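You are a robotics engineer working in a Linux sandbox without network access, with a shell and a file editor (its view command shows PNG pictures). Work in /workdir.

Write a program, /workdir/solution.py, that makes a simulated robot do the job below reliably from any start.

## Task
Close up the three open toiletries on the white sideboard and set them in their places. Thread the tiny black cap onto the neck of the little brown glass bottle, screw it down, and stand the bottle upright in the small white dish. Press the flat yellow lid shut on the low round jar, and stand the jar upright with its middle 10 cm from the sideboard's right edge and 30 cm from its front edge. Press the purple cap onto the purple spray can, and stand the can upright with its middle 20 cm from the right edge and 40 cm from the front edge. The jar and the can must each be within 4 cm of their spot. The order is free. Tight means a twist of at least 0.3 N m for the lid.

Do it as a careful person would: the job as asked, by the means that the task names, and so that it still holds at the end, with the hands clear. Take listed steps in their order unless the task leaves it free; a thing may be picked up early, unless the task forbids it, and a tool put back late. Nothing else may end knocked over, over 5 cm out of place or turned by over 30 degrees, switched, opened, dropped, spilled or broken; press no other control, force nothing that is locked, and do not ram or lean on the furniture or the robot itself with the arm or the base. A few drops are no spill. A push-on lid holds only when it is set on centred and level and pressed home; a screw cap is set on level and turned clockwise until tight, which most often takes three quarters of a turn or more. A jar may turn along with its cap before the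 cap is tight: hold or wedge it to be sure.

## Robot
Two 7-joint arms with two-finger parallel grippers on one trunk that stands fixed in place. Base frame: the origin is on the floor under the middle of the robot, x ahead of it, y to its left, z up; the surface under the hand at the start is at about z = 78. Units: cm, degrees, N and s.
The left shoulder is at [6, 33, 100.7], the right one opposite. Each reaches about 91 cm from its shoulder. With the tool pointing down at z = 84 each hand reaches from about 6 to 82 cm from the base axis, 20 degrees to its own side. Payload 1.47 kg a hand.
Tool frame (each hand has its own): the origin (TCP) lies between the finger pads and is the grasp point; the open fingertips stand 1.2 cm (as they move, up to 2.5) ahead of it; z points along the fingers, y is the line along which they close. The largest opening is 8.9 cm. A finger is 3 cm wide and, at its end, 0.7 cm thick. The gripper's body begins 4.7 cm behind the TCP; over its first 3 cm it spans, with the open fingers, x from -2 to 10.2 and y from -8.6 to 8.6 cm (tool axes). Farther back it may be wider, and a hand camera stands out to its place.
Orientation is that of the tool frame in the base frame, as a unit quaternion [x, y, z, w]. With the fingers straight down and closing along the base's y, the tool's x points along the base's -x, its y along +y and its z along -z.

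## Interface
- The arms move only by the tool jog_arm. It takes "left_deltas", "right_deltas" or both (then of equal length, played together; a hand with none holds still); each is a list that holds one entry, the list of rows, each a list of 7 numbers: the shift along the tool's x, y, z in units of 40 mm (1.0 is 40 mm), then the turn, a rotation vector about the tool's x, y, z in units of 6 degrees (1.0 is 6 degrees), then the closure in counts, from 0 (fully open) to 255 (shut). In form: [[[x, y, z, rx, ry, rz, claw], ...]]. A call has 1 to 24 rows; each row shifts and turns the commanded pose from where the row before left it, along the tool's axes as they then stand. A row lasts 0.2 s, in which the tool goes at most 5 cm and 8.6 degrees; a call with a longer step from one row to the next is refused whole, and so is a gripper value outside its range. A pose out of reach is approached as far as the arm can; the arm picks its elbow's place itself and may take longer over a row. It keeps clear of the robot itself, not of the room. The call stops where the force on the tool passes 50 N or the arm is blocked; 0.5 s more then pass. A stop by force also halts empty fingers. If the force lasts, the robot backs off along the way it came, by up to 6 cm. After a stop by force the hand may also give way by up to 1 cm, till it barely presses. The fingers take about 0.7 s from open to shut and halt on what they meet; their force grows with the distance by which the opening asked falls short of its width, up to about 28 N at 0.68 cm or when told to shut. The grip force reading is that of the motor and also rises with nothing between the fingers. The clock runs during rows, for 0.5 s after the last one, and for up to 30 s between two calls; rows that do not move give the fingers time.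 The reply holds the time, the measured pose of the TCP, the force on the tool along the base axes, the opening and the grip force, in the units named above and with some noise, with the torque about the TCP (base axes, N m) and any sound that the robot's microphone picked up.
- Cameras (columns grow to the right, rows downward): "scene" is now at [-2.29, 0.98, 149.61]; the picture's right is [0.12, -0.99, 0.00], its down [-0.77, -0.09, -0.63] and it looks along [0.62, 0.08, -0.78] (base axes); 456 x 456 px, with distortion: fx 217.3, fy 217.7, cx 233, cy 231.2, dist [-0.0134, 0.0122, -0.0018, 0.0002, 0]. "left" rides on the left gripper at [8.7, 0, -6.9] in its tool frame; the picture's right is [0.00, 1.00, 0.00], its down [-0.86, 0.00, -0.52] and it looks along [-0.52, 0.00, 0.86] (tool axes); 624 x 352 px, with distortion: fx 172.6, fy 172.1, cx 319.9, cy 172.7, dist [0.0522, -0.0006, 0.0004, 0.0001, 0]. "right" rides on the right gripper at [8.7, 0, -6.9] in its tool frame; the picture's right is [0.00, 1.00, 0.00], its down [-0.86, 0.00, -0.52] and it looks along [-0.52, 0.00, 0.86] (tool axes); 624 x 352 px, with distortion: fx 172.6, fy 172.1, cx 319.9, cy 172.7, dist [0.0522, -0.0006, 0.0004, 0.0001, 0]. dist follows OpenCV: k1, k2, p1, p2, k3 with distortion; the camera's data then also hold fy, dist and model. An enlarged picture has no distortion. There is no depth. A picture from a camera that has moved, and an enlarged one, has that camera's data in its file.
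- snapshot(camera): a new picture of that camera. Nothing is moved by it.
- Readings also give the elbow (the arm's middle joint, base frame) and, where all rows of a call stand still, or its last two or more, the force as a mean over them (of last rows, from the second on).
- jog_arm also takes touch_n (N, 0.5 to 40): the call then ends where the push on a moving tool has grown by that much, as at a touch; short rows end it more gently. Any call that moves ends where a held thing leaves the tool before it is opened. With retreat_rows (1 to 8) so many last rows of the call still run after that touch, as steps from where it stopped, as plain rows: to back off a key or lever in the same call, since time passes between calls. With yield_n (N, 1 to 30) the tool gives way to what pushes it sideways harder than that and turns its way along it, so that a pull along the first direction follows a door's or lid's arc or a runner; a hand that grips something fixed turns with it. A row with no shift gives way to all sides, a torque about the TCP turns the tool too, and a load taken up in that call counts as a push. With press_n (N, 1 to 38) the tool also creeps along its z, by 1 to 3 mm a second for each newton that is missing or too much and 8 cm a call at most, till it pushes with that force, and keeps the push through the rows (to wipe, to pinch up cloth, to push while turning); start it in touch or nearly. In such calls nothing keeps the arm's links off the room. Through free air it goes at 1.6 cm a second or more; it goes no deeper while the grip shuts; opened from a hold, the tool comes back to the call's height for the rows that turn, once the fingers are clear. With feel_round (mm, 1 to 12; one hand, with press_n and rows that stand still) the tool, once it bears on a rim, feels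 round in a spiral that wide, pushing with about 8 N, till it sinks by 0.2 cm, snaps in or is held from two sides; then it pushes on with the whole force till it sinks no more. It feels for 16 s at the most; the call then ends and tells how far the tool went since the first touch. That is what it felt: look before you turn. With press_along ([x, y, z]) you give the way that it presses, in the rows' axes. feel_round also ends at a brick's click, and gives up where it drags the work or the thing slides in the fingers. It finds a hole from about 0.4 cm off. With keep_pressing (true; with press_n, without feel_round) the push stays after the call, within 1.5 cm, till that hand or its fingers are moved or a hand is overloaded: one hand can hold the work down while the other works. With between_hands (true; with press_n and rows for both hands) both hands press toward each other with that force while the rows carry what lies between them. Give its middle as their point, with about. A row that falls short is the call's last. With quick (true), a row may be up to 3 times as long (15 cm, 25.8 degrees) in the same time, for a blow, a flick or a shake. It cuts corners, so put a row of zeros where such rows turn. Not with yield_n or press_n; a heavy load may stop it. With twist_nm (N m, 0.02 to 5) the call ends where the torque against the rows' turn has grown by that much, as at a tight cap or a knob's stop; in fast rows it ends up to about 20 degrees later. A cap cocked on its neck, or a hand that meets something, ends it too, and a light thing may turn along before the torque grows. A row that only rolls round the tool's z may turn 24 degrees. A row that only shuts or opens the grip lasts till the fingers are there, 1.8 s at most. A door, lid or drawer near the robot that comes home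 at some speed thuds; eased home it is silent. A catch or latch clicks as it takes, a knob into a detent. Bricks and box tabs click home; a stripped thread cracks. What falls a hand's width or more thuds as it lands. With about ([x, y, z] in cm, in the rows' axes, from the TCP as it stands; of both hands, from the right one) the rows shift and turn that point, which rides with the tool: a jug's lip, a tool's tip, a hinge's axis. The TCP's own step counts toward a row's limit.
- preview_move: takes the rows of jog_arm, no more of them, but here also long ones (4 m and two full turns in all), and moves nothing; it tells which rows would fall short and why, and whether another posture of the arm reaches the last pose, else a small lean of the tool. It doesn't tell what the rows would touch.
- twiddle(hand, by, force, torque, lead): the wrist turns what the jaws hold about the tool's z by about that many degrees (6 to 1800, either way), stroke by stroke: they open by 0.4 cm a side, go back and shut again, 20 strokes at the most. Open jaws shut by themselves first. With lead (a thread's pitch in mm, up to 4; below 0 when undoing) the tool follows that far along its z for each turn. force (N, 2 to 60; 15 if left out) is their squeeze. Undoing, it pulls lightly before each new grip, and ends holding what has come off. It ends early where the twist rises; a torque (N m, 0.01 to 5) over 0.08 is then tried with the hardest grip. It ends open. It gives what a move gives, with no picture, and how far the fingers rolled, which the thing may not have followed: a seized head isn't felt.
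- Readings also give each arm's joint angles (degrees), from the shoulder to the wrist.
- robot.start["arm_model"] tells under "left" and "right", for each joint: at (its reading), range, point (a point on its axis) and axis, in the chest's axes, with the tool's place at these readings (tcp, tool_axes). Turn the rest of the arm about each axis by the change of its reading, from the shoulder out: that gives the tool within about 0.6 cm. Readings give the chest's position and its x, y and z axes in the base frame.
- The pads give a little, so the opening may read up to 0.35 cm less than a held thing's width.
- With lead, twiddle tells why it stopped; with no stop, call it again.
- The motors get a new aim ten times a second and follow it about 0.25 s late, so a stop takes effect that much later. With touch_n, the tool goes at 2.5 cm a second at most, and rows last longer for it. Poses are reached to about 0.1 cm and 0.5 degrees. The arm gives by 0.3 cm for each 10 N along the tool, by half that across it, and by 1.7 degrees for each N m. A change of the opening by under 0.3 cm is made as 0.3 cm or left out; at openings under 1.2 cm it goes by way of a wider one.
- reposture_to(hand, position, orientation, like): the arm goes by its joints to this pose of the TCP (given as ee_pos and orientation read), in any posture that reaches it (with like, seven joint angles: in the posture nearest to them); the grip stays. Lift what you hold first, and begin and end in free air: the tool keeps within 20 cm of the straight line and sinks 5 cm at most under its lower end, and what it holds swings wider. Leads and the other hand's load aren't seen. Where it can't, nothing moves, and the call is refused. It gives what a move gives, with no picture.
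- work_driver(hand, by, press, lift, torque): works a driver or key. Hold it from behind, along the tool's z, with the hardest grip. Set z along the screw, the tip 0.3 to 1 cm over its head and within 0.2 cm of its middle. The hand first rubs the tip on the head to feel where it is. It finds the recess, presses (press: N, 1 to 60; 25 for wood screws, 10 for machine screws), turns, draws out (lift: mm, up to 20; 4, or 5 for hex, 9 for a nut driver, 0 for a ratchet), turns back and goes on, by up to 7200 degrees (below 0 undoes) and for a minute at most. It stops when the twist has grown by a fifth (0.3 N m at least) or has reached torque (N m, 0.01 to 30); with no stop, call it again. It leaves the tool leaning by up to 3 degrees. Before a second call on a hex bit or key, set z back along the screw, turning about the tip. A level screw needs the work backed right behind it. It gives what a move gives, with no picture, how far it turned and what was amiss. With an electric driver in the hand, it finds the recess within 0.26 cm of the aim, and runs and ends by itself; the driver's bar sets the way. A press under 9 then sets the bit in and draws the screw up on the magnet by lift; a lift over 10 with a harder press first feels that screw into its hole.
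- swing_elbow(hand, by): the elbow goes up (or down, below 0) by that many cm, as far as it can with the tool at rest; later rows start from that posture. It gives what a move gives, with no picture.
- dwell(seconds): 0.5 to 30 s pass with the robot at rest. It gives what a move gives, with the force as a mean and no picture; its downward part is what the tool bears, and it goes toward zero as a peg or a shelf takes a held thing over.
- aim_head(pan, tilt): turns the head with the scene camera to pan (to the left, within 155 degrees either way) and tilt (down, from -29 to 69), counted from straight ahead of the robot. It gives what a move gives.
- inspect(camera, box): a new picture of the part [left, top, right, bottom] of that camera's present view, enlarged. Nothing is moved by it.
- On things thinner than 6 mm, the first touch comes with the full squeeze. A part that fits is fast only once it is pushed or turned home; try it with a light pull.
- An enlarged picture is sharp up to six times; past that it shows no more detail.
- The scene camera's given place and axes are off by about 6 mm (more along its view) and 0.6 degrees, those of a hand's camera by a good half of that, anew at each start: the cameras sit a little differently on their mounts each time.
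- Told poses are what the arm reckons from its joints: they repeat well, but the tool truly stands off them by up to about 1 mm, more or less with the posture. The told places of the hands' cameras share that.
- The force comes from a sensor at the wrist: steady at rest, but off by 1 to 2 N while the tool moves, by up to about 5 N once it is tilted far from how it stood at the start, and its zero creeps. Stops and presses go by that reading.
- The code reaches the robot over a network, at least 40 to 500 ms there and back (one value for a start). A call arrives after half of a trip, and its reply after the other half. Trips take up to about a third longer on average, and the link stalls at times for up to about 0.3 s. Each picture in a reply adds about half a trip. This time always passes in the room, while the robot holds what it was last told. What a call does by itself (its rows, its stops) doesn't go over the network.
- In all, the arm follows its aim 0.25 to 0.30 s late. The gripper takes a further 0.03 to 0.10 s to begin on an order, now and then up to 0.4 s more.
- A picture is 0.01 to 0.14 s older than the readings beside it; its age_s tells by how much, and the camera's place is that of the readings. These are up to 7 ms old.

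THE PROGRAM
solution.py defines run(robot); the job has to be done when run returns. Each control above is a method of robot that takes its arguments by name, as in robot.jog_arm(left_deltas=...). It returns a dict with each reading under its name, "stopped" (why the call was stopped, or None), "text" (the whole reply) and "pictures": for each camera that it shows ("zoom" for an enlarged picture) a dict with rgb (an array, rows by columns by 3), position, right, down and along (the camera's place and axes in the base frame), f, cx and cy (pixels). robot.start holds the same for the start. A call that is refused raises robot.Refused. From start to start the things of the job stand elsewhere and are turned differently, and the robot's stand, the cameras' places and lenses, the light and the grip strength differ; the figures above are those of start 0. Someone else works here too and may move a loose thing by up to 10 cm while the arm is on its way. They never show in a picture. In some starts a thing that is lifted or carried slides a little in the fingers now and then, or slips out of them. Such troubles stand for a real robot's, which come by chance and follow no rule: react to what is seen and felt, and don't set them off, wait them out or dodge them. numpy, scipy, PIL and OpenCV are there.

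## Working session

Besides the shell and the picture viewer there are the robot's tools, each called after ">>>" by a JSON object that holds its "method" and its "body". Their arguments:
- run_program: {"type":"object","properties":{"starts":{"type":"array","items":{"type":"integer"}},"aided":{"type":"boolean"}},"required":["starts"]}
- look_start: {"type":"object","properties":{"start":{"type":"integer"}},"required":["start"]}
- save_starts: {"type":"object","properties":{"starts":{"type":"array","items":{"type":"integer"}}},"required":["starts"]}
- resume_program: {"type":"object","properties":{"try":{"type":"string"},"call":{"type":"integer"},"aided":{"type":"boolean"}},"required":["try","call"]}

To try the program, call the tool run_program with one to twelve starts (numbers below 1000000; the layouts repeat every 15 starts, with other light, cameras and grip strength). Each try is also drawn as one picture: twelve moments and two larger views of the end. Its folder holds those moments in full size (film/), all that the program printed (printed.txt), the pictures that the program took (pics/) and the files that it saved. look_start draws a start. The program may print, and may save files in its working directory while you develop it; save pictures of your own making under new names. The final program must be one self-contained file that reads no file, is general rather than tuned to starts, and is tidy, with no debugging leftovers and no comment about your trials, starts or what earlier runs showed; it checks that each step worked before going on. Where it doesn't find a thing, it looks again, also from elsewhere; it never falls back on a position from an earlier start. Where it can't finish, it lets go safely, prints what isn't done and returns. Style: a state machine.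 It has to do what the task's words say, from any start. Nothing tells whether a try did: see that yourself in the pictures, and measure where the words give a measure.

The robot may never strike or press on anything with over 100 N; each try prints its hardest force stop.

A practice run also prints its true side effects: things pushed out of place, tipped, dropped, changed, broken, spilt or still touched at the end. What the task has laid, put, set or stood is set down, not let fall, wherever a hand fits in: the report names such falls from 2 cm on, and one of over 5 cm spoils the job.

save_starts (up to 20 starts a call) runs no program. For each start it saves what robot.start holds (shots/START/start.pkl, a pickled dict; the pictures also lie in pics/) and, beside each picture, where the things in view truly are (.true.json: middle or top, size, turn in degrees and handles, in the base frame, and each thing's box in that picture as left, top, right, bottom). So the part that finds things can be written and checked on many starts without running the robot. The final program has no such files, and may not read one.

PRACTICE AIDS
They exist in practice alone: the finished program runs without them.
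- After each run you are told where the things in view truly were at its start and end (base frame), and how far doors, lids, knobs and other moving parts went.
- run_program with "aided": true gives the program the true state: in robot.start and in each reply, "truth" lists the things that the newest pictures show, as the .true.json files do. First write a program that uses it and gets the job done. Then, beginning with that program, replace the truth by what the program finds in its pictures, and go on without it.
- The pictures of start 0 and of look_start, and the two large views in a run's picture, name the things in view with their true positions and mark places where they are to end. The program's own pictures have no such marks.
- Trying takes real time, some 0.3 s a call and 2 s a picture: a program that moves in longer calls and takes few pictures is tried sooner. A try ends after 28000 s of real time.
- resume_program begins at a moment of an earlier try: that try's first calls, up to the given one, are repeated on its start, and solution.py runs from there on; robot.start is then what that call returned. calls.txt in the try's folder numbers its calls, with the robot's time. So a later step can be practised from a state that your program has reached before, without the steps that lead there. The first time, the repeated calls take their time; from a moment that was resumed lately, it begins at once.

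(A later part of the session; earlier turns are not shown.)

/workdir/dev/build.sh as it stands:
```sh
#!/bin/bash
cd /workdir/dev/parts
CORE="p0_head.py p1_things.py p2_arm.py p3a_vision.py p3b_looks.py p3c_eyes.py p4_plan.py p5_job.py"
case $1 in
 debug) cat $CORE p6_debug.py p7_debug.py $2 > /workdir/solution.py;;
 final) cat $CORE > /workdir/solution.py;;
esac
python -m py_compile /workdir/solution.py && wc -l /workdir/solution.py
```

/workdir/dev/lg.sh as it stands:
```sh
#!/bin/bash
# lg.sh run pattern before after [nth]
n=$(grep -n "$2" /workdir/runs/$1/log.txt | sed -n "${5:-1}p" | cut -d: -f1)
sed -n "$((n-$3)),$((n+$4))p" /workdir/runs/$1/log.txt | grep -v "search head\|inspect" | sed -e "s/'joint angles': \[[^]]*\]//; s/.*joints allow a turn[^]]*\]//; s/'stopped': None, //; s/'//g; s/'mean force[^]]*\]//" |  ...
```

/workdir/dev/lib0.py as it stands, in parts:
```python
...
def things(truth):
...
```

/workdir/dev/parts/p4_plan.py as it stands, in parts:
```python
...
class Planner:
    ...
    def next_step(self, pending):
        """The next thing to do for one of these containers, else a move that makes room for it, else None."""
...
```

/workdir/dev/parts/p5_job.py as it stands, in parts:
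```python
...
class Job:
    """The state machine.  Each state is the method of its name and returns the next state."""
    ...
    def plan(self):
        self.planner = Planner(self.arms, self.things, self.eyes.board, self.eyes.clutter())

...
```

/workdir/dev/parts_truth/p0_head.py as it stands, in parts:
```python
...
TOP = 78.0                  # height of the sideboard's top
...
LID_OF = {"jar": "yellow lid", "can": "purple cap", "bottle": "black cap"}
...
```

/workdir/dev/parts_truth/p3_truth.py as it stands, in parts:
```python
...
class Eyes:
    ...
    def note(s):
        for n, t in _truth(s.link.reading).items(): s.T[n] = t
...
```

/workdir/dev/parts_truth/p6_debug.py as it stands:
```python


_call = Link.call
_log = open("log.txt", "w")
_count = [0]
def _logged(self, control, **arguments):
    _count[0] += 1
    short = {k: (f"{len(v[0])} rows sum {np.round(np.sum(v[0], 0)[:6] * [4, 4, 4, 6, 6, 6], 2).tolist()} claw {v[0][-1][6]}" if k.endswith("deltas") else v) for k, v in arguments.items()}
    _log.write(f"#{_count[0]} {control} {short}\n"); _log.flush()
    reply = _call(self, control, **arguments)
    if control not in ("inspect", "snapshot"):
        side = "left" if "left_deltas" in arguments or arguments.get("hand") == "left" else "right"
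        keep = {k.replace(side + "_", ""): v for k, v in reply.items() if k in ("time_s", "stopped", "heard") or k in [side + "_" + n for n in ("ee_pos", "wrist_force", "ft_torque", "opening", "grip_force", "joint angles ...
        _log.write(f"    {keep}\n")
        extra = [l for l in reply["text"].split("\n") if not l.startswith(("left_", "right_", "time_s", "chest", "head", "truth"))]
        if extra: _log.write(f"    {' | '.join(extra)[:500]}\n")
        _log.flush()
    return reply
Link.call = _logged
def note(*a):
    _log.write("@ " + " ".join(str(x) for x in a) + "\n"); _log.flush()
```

```bash
cd /workdir/dev; ./lg.sh 030_start6 'STATE leave_bottle' 14 1 3 | sed 's/stopped: "[^"]*"/STOP/; s/stopped: stopped[^,]*,/STOP/' | cut -c1-230
cat > parts/i3.py <<'EOF'
_done = set()
_rng = np.random.default_rng(5)
_ch = Job.choose
def _fake(thing):
    if thing.kind not in _done:
        _done.add(thing.kind)
        a = _rng.uniform(0, 6.28); d = _rng.uniform(2, 9)
        thing.xy = thing.xy + d * np.array([np.cos(a), np.sin(a)]); note('FAKE', thing.kind, round(d, 1))
def _ch2(self):
    self.plan()
    pending = [c for c in self.planner.containers if not (c.placed or c.lost)]
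    step = pending and not any(a.held for a in self.arms) and self.planner.next_step(pending)
    if step:
        if step.thing.kind not in _done: _fake(step.thing)
        elif step.onto: _fake(step.onto)
        elif step.target[2] > TOP: _fake(self.things['dish'])
    return _ch(self)
Job.choose = _ch2
EOF
cat > parts/i4.py <<'EOF'
_done = set()
_sv = Job.survey
def _sv2(self):
    for n in LID_OF:
        if self.things[n].fast and n not in _done:
            _done.add(n); self.things[n].fast = False; self.things[n].closed = False; self.things[n].lost = True
    return _sv(self)
Job.survey = _sv2
EOF
./build.sh debug i3.py
```

```text
    {time_s: 834.6, ee_pos: [52.79, 9.23, 87.03], wrist_force: [0.1, 0.4, 0.2], mean force: [0.74, 0.59, 0.23], ft_torque: [-0.03, 0.0, 0.03], opening: 3.33, grip_force: 0.0, }
#417 jog_arm {right_deltas: 7 rows sum [0.0, 0.0, -0.16, 0.0, 0.0, -56.0] claw 159}
    {time_s: 836.8, ee_pos: [52.83, 9.23, 87.19], wrist_force: [-0.1, 0.7, -0.1], ft_torque: [-0.06, -0.02, 0.04], opening: 3.33, grip_force: 0.0, }
#418 jog_arm {right_deltas: 1 rows sum [0.0, 0.0, 0.0, 0.0, 0.0, 0.0] claw 255}
    {time_s: 838.0, ee_pos: [52.91, 9.22, 87.2], wrist_force: [2.2, 1.3, 0.2], mean force: [1.47, 1.08, 0.07], ft_torque: [0.0, -0.08, 0.04], opening: 2.32, grip_force: 27.8, }
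#419 jog_arm {right_deltas: 1 rows sum [0.0, 0.0, 0.1, 0.0, 0.0, 0.0] claw 255}
    {time_s: 839.0, ee_pos: [52.9, 9.23, 87.2], wrist_force: [2.5, 1.2, 1.0], ft_torque: [0.0, -0.07, 0.03], opening: 2.32, grip_force: 27.3, }
#420 jog_arm {right_deltas: 14 rows sum [0.0, 0.0, 0.06, 0.0, 0.0, 56.0] claw 255, twist_nm: 0.42}
    {STOP time_s: 842.1, ee_pos: [52.9, 9.22, 87.19], wrist_force: [2.0, 1.1, 0.5], ft_torque: [-0.03, -0.01, 0.01], opening: 2.32, grip_force: 
 | stopped in row 6 (right hand): the torque grew by the amount asked; the commanded pose is now the measured one
@ STATE leave_bottle 842.1 (black cap, right, 0.0, [52.9, 9.4, 84.6], h -0.23, turned 272)
#421 jog_arm {right_deltas: 1 rows sum [0.0, 0.0, 0.0, 0.0, 0.0, 0.0] claw 144}
1520 /workdir/solution.py
```

>>> {"method": "run_program", "body": {"starts": [5,14], "aided": true}}

```text
start 5: the program ran to its end; ended at 666 s after 348 calls; force stops 0; side effects: none; picture: runs/031_start5/film.png
truly, at the start (base frame, cm): oil dropper bottle middle [59.6, 20.3, 82.0], turned 152.0 degrees; trinket dish middle [73.0, 17.8, 79.2], turned 7.0 degrees; body butter jar middle [47.2, -12.9, 80.5], turned -19.0 degrees; white sideboard top top [58.0, 45.0, 78.0], turned -90.0 degrees; hair spray can middle [43.9, 10.1, 85.7], turned 106.0 degrees; lid middle [36.0, -10.0, 78.5], turned -90.0 degrees; lid middle [36.0, 20.0, 80.1], turned -90.0 degrees; lid middle [37.0, 5.0, 78.9], turned -90.0 degrees
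truly, at the end (base frame, cm): oil dropper bottle middle [73.1, 17.6, 82.8], turned 168.0 degrees; trinket dish middle [73.0, 17.8, 79.2], turned 7.0 degrees; body butter jar middle [54.7, -19.7, 80.5], turned -29.0 degrees; white sideboard top top [58.0, 45.0, 78.0], turned -90.0 degrees; hair spray can middle [64.8, -9.6, 85.7], turned 79.0 degrees; lid middle [54.7, -19.7, 82.8], turned -97.0 degrees; tail comb middle [29.5, -57.0, 75.9], turned -82.0 degrees
truly, parts that move: sideboard right door turns from 0 (shut) to 88 (open) degrees: 0 at the start, 0 to 0 on the way, 0 at the end; sideboard top drawer slides from 0 (shut) to 400 (open) mm: 0 at the start, 0 to 0 on the way, 0 at the end; sideboard middle drawer slides from 0 (shut) to 400 (open) mm: 0 at the start, 0 to 0 on the way, 0 at the end
SET_LID_ON: the can is not where it was expected
APPROACH: the can is not where it was expected
APPROACH: the bottle is not where it was expected
All three are closed and stand in their places.

start 14: the program ran to its end; ended at 739 s after 382 calls; force stops 0; side effects: none; picture: runs/031_start14/film.png
truly, at the start (base frame, cm): oil dropper bottle middle [66.9, -5.6, 82.0], turned -27.0 degrees; trinket dish middle [79.0, 21.6, 79.2], turned -59.0 degrees; body butter jar middle [56.9, -12.0, 80.5], turned -13.0 degrees; white sideboard top top [68.0, 45.0, 78.0], turned -90.0 degrees; hair spray can middle [66.8, 11.0, 85.7], turned -148.0 degrees; lid middle [46.0, 20.0, 80.1], turned -90.0 degrees; lid middle [47.0, 5.0, 78.9], turned -90.0 degrees; lid middle [46.0, -10.0, 78.5], turned -90.0 degrees
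truly, at the end (base frame, cm): oil dropper bottle middle [66.9, -5.6, 82.0], turned -27.0 degrees; trinket dish middle [79.0, 21.6, 79.2], turned -59.0 degrees; body butter jar middle [64.4, -20.1, 80.5], turned 7.0 degrees; white sideboard top top [68.0, 45.0, 78.0], turned -90.0 degrees; hair spray can middle [66.9, 11.0, 85.7], turned -148.0 degrees; tail comb middle [39.5, -57.0, 75.9], turned -82.0 degrees; lid middle [49.3, 14.7, 80.4], turned -113.0 degrees
truly, parts that move: sideboard right door turns from 0 (shut) to 88 (open) degrees: 0 at the start, 0 to 0 on the way, 0 at the end; sideboard top drawer slides from 0 (shut) to 400 (open) mm: 0 at the start, 0 to 0 on the way, 0 at the end
APPROACH: the purple cap is not where it was expected
CARRY: the purple cap left the fingers
APPROACH: the purple cap is not where it was expected
APPROACH: the purple cap is not where it was expected
APPROACH: the yellow lid is not where it was expected
PULL_LID: the purple cap did not go home
The purple cap slid in the fingers; it is set down to be taken anew.
SET_DOWN: the purple cap is not where it was expected
APPROACH: the purple cap is not where it was expected
APPROACH: the purple cap is not where it was expected
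APPROACH: the purple cap is not where it was expected
APPROACH: the purple cap is not where it was expected
APPROACH: the purple cap is not where it was expected
APPROACH: the purple cap is not where it was expected
APPROACH: the purple cap is not where it was expected
APPROACH: the purple cap is not where it was expected
APPROACH: the purple cap is not where it was expected
APPROACH: the purple cap is not where it was expected
APPROACH: the purple cap is not where it was expected
PULL_LID: the purple cap did not go home
SET_DOWN: the purple cap is not where it was expected
APPROACH: the purple cap is not where it was expected
APPROACH: the purple cap is not where it was expected
APPROACH: the purple cap is not where it was expected
APPROACH: the purple cap is not where it was expected
APPROACH: the purple cap is not where it was expected
Not done: the purple cap is not fast on the can.
Not done: the can is not in its place.
Not done: the black cap is not fast on the bottle.
Not done: the bottle is not in its place.
```

```bash
cd /workdir/dev; ./build.sh debug i4.py
```

```text
1510 /workdir/solution.py
```

>>> {"method": "run_program", "body": {"starts": [2], "aided": true}}

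```text
start 2: the program ran to its end; ended at 544 s after 304 calls; force stops 0; side effects: none; picture: runs/032_start2/film.png
truly, at the start (base frame, cm): oil dropper bottle middle [47.6, 14.9, 82.0], turned 150.0 degrees; trinket dish middle [71.7, 17.1, 79.2], turned -165.0 degrees; body butter jar middle [54.8, -6.7, 80.5], turned -125.0 degrees; white sideboard top top [63.0, 45.0, 78.0], turned -90.0 degrees; hair spray can middle [56.4, 22.6, 85.7], turned 94.0 degrees; lid middle [41.0, 20.0, 80.1], turned -90.0 degrees; lid middle [42.0, 5.0, 78.9], turned -90.0 degrees; lid middle [41.0, -10.0, 78.5], turned -90.0 degrees; hairbrush middle [67.4, 34.0, 79.6], turned 1.0 degrees
truly, at the end (base frame, cm): oil dropper bottle middle [47.2, 8.6, 82.0], turned 166.0 degrees; trinket dish middle [71.7, 17.1, 79.2], turned -165.0 degrees; body butter jar middle [54.9, -6.6, 80.5], turned -126.0 degrees; white sideboard top top [63.0, 45.0, 78.0], turned -90.0 degrees; hair spray can middle [56.3, 22.6, 85.7], turned 94.0 degrees; lid middle [56.3, 22.6, 92.4], turned 135.0 degrees; tail comb middle [34.5, -57.0, 75.9], turned -82.0 degrees; lid middle [47.2, 8.6, 85.5], turned -85.0 degrees
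truly, parts that move: sideboard right door turns from 0 (shut) to 88 (open) degrees: 0 at the start, 0 to 0 on the way, 0 at the end; sideboard top drawer slides from 0 (shut) to 400 (open) mm: 0 at the start, 0 to 0 on the way, 0 at the end
APPROACH: the yellow lid is not where it was expected
Not done: the yellow lid is not fast on the jar.
Not done: the jar is not in its place.
Not done: the purple cap is not fast on the can.
Not done: the can is not in its place.
Not done: the black cap is not fast on the bottle.
Not done: the bottle is not in its place.
```

```bash
cd /workdir; ls; ls dev dev/parts; wc -l dev/parts/*; cat dev/build.sh; ls runs | tail -20
```

```text
__pycache__
dev
mont.py
pics
runs
shots
solution.py
start0
summ.py
view
dev:
build.sh
e1.py
e2.py
e3.py
e4.py
e5.py
e6.py
e7.py
e8.py
e9.py
ed.py
grid.py
jt.py
kin.py
lg.sh
lib0.py
looks0.py
mounts.pkl
par.sh
parts
parts_truth
summ.py
t_anch.py
t_cal.py
t_diff.py
t_edge.py
t_false.py
t_glob.py
t_h.py
t_heat.py
t_hold.py
t_hold2.py
t_kin.py
t_kin2.py
t_loc.py
t_mouth.py
t_moved.py
t_neck.py
t_off.py
t_over.py
t_pale.py
t_pk.py
t_plan.py
t_purp.py
t_purp2.py
t_rel.py
t_show.py
t_sight.py
t_slide.py
t_survey.py
t_top.py
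t_tune.py
t_v.py
tile.py
tile2.py
vlib.py
x2.sh
xb.sh

dev/parts:
i1.py
i2.py
i3.py
i4.py
p0_head.py
p1_things.py
p2_arm.py
p3a_vision.py
p3b_looks.py
p3c_eyes.py
p4_plan.py
p5_job.py
p6_debug.py
p7_debug.py
x1.py
x2.py
x_base.py
    9 dev/parts/i1.py
    1 dev/parts/i2.py
   18 dev/parts/i3.py
    8 dev/parts/i4.py
   27 dev/parts/p0_head.py
   80 dev/parts/p1_things.py
  251 dev/parts/p2_arm.py
  150 dev/parts/p3a_vision.py
   20 dev/parts/p3b_looks.py
  223 dev/parts/p3c_eyes.py
  283 dev/parts/p4_plan.py
  381 dev/parts/p5_job.py
   21 dev/parts/p6_debug.py
   66 dev/parts/p7_debug.py
   14 dev/parts/x1.py
   18 dev/parts/x2.py
    6 dev/parts/x_base.py
 1576 total
#!/bin/bash
cd /workdir/dev/parts
CORE="p0_head.py p1_things.py p2_arm.py p3a_vision.py p3b_looks.py p3c_eyes.py p4_plan.py p5_job.py"
case $1 in
 debug) cat $CORE p6_debug.py p7_debug.py $2 > /workdir/solution.py;;
 final) cat $CORE > /workdir/solution.py;;
esac
python -m py_compile /workdir/solution.py && wc -l /workdir/solution.py
020_start9
021_start12
021_start28
021_start43
022_start12
023_start12
024_start12
025_start12
026_start12
027_start12
028_start0
028_start12
028_start13
028_start7
029_start3
030_start6
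030_start9
031_start14
031_start5
032_start2
```

```bash
cd /workdir; cat dev/parts/p0_head.py dev/parts/p1_things.py dev/parts/p2_arm.py
```

```text
"""Closes the bottle, the jar and the spray can on the sideboard and stands them in their places.

A state machine (class Job) picks the next step that can be done, looks at the thing again just before
touching it, and checks every step by sight, sound or feel.  Units: cm, degrees, N; base frame.
"""
import enum
import functools
import itertools
import math
from dataclasses import dataclass, replace

import cv2
import numpy as np
from scipy import ndimage, optimize
from scipy.spatial.transform import Rotation

TOP = 78.0                  # height of the sideboard's top
TRAVEL_Z = TOP + 22.0       # an empty hand at this height clears everything on it
SPOTS = {"jar": (30.0, 10.0), "can": (40.0, 20.0)}      # from the front edge, from the right edge
LID_OF = {"jar": "yellow lid", "can": "purple cap", "bottle": "black cap"}
UP = np.array([0.0, 0.0, 1.0])


class Trouble(Exception):
    """A step did not go as expected."""


# ---------------------------------------------------------------------------------------------- things

@dataclass(frozen=True)
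class Shape:
    """A round thing standing upright."""
    radius: float
    height: float
    width: float            # between the pads, where it is gripped
    grip: float             # height of the fingertips over its foot when it is gripped from above

    def outline(self, foot, margin=0.0):
        angles = np.linspace(0, 2 * np.pi, 16, endpoint=False)
        ring = (self.radius + margin) * np.stack([np.cos(angles), np.sin(angles), 0 * angles], 1)
        return foot + np.vstack([ring, ring + self.height * UP])


SHAPES = {
    "yellow lid": Shape(3.6, 1.0, 7.2, 0.15),
    "purple cap": Shape(2.4, 4.3, 4.7, 1.0),
    "black cap": Shape(1.2, 1.8, 2.35, 0.25),
    "jar": Shape(3.2, 4.9, 6.4, 2.2),
    "can": Shape(2.4, 15.4, 4.8, 9.8),
    "bottle": Shape(1.6, 8.0, 3.15, 2.6),
    "dish": Shape(5.5, 2.4, 11.0, 0.0),
    "closed jar": Shape(3.6, 5.3, 7.2, 2.6),
    "closed can": Shape(2.4, 16.6, 4.8, 10.8),
    "closed bottle": Shape(1.6, 8.4, 3.15, 2.8),
}
SEAT = {"jar": 4.3, "can": 12.3, "bottle": 6.6}     # height of the lid's lower edge when it is home
DISH_FLOOR = 0.8


@dataclass(eq=False)
class Thing:
    name: str
    xy: np.ndarray = None       # where it was last seen or put
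    foot: float = TOP
    lost: bool = True
    closed: bool = False        # of a container: its lid is on it,
    fast: bool = False          # the lid is pressed home or screwed tight,
    placed: bool = False        # and it stands in its place
    setbacks: int = 0           # steps with it that went wrong

    @property
    def kind(self):
        return "closed " + self.name if self.closed else self.name

    @property
    def shape(self):
        return SHAPES[self.kind]

    @property
    def base(self):
        return np.array([*self.xy, self.foot])


def separate(things):
    """All things but the lids that are on their containers."""
    used = [lid for name, lid in LID_OF.items() if things[name].closed]
    return [thing for name, thing in things.items() if name not in used]


@dataclass
class Board:
    """The sideboard's top."""
    corner: np.ndarray          # the front right one
    inward: np.ndarray          # from the front edge to the back
    depth: float = 66.0

    @property
    def axes(self):
        return np.array([self.inward, [-self.inward[1], self.inward[0]]])

    def spot(self, from_front, from_right):
        return self.corner + np.array([from_front, from_right]) @ self.axes

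    def local(self, xy):
        return (np.asarray(xy) - self.corner) @ self.axes.T


# ------------------------------------------------------------------------------------------------ arms

FULL_OPENING = 8.87
SHUT = 255


@dataclass(frozen=True)
class Pose:
    """A tool pose: fingers down, leant by tilt about their closing line, then turned by yaw about z."""
    pos: np.ndarray
    yaw: float
    tilt: float = 0.0

    @property
    def axes(self):
        cy, sy, ct, st = (f(math.radians(a)) for a in (self.yaw, self.tilt) for f in (math.cos, math.sin))
        return np.array([[-cy * ct, -sy, cy * st], [-sy * ct, cy, sy * st], [-st, 0.0, -ct]])

    def moved(self, shift):
        return replace(self, pos=self.pos + shift)

    def at_height(self, z):
        return replace(self, pos=np.array([*self.pos[:2], z]))

    def bringing(self, held_at, point):
        """The pose, turned like this one, that brings held_at (in tool axes) to the point."""
        return replace(self, pos=point - self.axes @ held_at)

    def toward(self, other, share):
        return Pose(*(a + (b - a) * share for a, b in
                      ((self.pos, other.pos), (self.yaw, other.yaw), (self.tilt, other.tilt))))


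def tip_reach(opening):
    """How far the fingertips stand ahead of the TCP."""
    return float(np.interp(opening, [0, 1.9, 3.3, 4.7, 6.1, 7.5, 8.87], [2.45, 2.54, 2.48, 2.36, 2.09, 1.73, 1.21]))


def box_points(xs, ys, zs):
    grid = [np.linspace(a, b, max(2, math.ceil((b - a) / 1.5) + 1)) for a, b in (xs, ys, zs)]
    points = np.array(list(itertools.product(*grid)))
    return points[np.any((points == points.min(0)) | (points == points.max(0)), axis=1)]


PALM = box_points((-2.4, 2.4), (-5.4, 5.4), (-8.0, -4.8))
HAND_BODY = np.vstack([box_points((-2.9, 2.9), (-5.4, 5.4), (-8.0, -4.6)),
                       box_points((-3.8, 3.8), (-5.2, 5.2), (-14.5, -9.5)),
                       box_points((-3.8, 3.8), (-4.5, 4.5), (-28.0, -16.0))[::3],
                       box_points((-5.4, -4.0), (-2.0, 2.0), (-11.6, -7.4)),
                       box_points((7.4, 11.1), (-1.4, 1.4), (-9.4, -5.8)),
                       box_points((4.5, 6.5), (-0.5, 0.5), (-11.0, -9.0))])


@functools.cache
def finger_points(opening):
    inner, tip, knee = opening / 2, tip_reach(opening), 5.6 + 0.34 * opening
    finger = np.vstack([box_points((-1.5, 1.5), (inner, inner + 0.7), (tip - 1.3, tip)),
                        box_points((-1.5, 1.5), (inner, inner + 1.5), (tip - 5.5, tip - 1.3)),
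                        [(x, inner + 1.5 + s * (knee - inner - 1.5), tip - 3.3 - s * 3.6)
                         for x in (-1.2, 1.2) for s in (0.33, 0.67, 1.0)]])
    return finger, finger * [1, -1, 1]


class Link:
    """The robot, with its newest readings and the sounds heard since they were last cleared."""

    def __init__(self, robot):
        self.robot = robot
        self.reading = robot.start
        self.heard = ""

    def call(self, control, **arguments):
        try:
            reply = getattr(self.robot, control)(**arguments)
        except self.robot.Refused as refusal:
            raise Trouble(f"{control} was refused: {refusal}") from None
        if "left_ee_pos" in reply:
            self.reading = reply
        self.heard += " " + str(reply.get("heard", ""))
        return reply


class Arm:
    """One arm.  Keeps the pose last commanded, since jog_arm takes steps from there."""

    WRIST_BACK, WRIST_OFFSET, LONGEST = 24.7, 7.6, 64.0
    PLAIN_POSTURE = [0.0, -39.0, 0.0, 127.0, 0.0, 91.0, 0.0]

    def __init__(self, link, side):
        self.link, self.side = link, side
        self.sign = 1 if side == "left" else -1
        start = link.robot.start
        self.shoulder = np.array(start["chest position"]) + start["arm_model"][side]["point"][0]
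        self.claw = 0
        self.held = None            # the Thing in the fingers
        self.held_at = None         # the middle of its foot, in tool axes
        self.aim_pos, self.aim_axes = self.measured()
        self.pose = Pose(self.aim_pos, 0.0)
        self.adopt_reading()
        spin = self.read("joint angles")[6] + 180
        self.pose = replace(self.pose, yaw=self.pose.yaw + 360 * round(
            (self.bearing(self.aim_pos) + self.sign * spin - self.pose.yaw) / 360))

    def read(self, name):
        return self.link.reading[f"{self.side}_{name}"]

    def measured(self):
        return np.array(self.read("ee_pos"), float), Rotation.from_quat(self.read("orientation")).as_matrix()

    def solids(self):
        """The fingers and the palm, each as a cloud of points."""
        pos, axes = self.measured()
        return [pos + part @ axes.T for part in (*finger_points(round(self.read("opening") + 0.4, 1)), PALM)]

    def held_foot(self):
        pos, axes = self.measured()
        return pos + axes @ self.held_at

    def adopt_reading(self):
        """Takes the measured pose for the commanded one, as the robot does after a stop."""
        self.aim_pos, self.aim_axes = self.measured()
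        axes = self.aim_axes
        yaw = math.degrees(math.atan2(-axes[0, 1], axes[1, 1]))
        yaw += 360 * round((self.pose.yaw - yaw) / 360)
        self.pose = Pose(self.aim_pos, yaw, math.degrees(math.atan2(-axes[2, 0], -axes[2, 2])))

    def bearing(self, pos):
        return math.degrees(math.atan2(pos[1] - self.shoulder[1], pos[0] - self.shoulder[0]))

    def pose_at(self, pos, spin, tilt=0.0):
        """The pose whose last joint is spin degrees from where the camera faces the arm's own shoulder."""
        return Pose(np.array(pos, float), self.bearing(pos) + self.sign * spin, tilt)

    def wrist(self, pose):
        """Where the forearm ends when the tool has this pose."""
        along = pose.axes[:, 2]
        back = pose.pos - self.WRIST_BACK * along
        inward = self.shoulder - back - (self.shoulder - back) @ along * along
        return back + self.WRIST_OFFSET * inward / np.linalg.norm(inward)

    def stretch(self, pose):
        return float(np.linalg.norm(self.wrist(pose) - self.shoulder))

    def reaches(self, pose):
        return 24.0 < self.stretch(pose) < self.LONGEST

    def within_reach(self, pose):
        """The pose, drawn toward the shoulder as far as it has to be."""
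        while self.stretch(pose) > self.LONGEST - 2.0:
            pose = pose.moved(0.02 * (self.shoulder - pose.pos) * [1, 1, 0])
        return pose

    def jog(self, rows, **options):
        return self.link.call("jog_arm", **{f"{self.side}_deltas": [rows]}, **options)

    def move(self, *path, step=4.0, turn=8.0, **options):
        """Goes through the poses in straight lines.  True if a stop that was asked for ended the move."""
        poses, last = [], self.pose
        for pose in path:
            swing = math.hypot(pose.yaw - last.yaw, pose.tilt - last.tilt)
            count = math.ceil(max(np.linalg.norm(pose.pos - last.pos) / step, swing / turn) - 1e-3)
            poses += [last.toward(pose, (i + 1) / count) for i in range(count)]
            last = pose
        for first in range(0, len(poses), 24):
            rows, pos, axes = [], self.aim_pos, self.aim_axes
            for pose in poses[first:first + 24]:
                spin = Rotation.from_matrix(axes.T @ pose.axes).as_rotvec(degrees=True)
                rows.append([*(axes.T @ (pose.pos - pos) / 4.0).tolist(), *(spin / 6.0).tolist(), self.claw])
                pos, axes = pose.pos, pose.axes
            stopped = self.jog(rows, **options)["stopped"]
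            self.pose, self.aim_pos, self.aim_axes = pose, pos, axes
            give = 0.05 * np.linalg.norm(self.read("wrist_force"))
            astray = np.linalg.norm(self.measured()[0] - pos) > 1.0 + give
            if stopped or astray:
                self.adopt_reading()
            self.check_hold()
            if stopped and "asked" in stopped:
                return True
            if stopped or astray:
                raise Trouble(f"the {self.side} arm did not get there: {stopped or 'it fell short'}")
        return False

    def settle(self, pose):
        """Goes to a pose in free air, and makes up for what it missed."""
        self.move(pose, step=2.0)
        if np.linalg.norm(self.measured()[0] - pose.pos) > 0.05:
            self.adopt_reading()
            self.move(pose)

    def rise(self, by):
        self.move(self.pose.moved(by * UP), step=2.0)

    def feel_round(self, force):
        self.jog([[0.0] * 6 + [self.claw]] * 3, press_n=force, feel_round=3)
        self.adopt_reading()
        self.check_hold()

    def load(self):
        """The downward force on the tool at rest; only its changes mean anything."""
        self.jog([[0.0] * 6 + [self.claw]] * 5)
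        return -self.read("mean force")[2]

    def set_claw(self, claw):
        self.claw = claw
        self.jog([[0.0] * 6 + [claw]])

    def open_to(self, opening):
        self.held = None
        self.set_claw(int(np.clip(round(SHUT * (1 - opening / FULL_OPENING)), 0, SHUT)))

    def grip(self, thing):
        self.set_claw(SHUT)
        if abs(self.read("opening") - thing.shape.width) > 0.35:
            raise Trouble(f"the fingers closed to {self.read('opening')} cm on the {thing.name}")
        pos, axes = self.measured()
        self.held, self.held_at = thing, (thing.base - pos) @ axes * [1, 0, 1]

    def check_hold(self):
        if self.held and self.read("opening") < self.held.shape.width / 2:
            thing, self.held = self.held, None
            thing.xy, thing.lost = self.held_foot()[:2], True
            raise Trouble(f"the {thing.name} left the fingers")

    def travel(self, goal):
        """Up, across and down.  The hand turns at the end that is nearer its shoulder."""
        here = self.pose.at_height(max(self.pose.pos[2], TRAVEL_Z))
        there = goal.at_height(max(goal.pos[2], TRAVEL_Z))
        nearer = np.linalg.norm(here.pos - self.shoulder) < np.linalg.norm(there.pos - self.shoulder)
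        middle = here.toward(there, 0.3 if nearer else 0.7)
        turned = there if nearer else here
        self.move(here, replace(turned, pos=middle.pos), there, goal)

    def park(self):
        """Goes out of the way, and into the plain posture if the elbow has wandered."""
        rest = self.pose_at(self.shoulder + [27.0, 6.0 * self.sign, 10.0], 180.0, self.pose.tilt if self.held else 0.0)
        rest = rest.moved(self.WRIST_BACK * rest.axes[:, 2] * [1, 1, 0])
        if np.linalg.norm(self.pose.pos - rest.pos) > 2:
            self.travel(rest)
        if not self.held and np.abs(np.array(self.read("joint angles")) - self.PLAIN_POSTURE).max() > 45:
            self.reposture(rest, self.PLAIN_POSTURE)

    def reposture(self, pose, joints):
        self.link.call("reposture_to", hand=self.side, position=pose.pos.tolist(), like=joints,
                       orientation=Rotation.from_matrix(pose.axes).as_quat().tolist())
        self.pose = pose
        self.adopt_reading()

    def raise_elbow(self):
        if self.read("elbow")[2] < self.shoulder[2] + 12.0:
            self.link.call("swing_elbow", hand=self.side, by=20.0)
```

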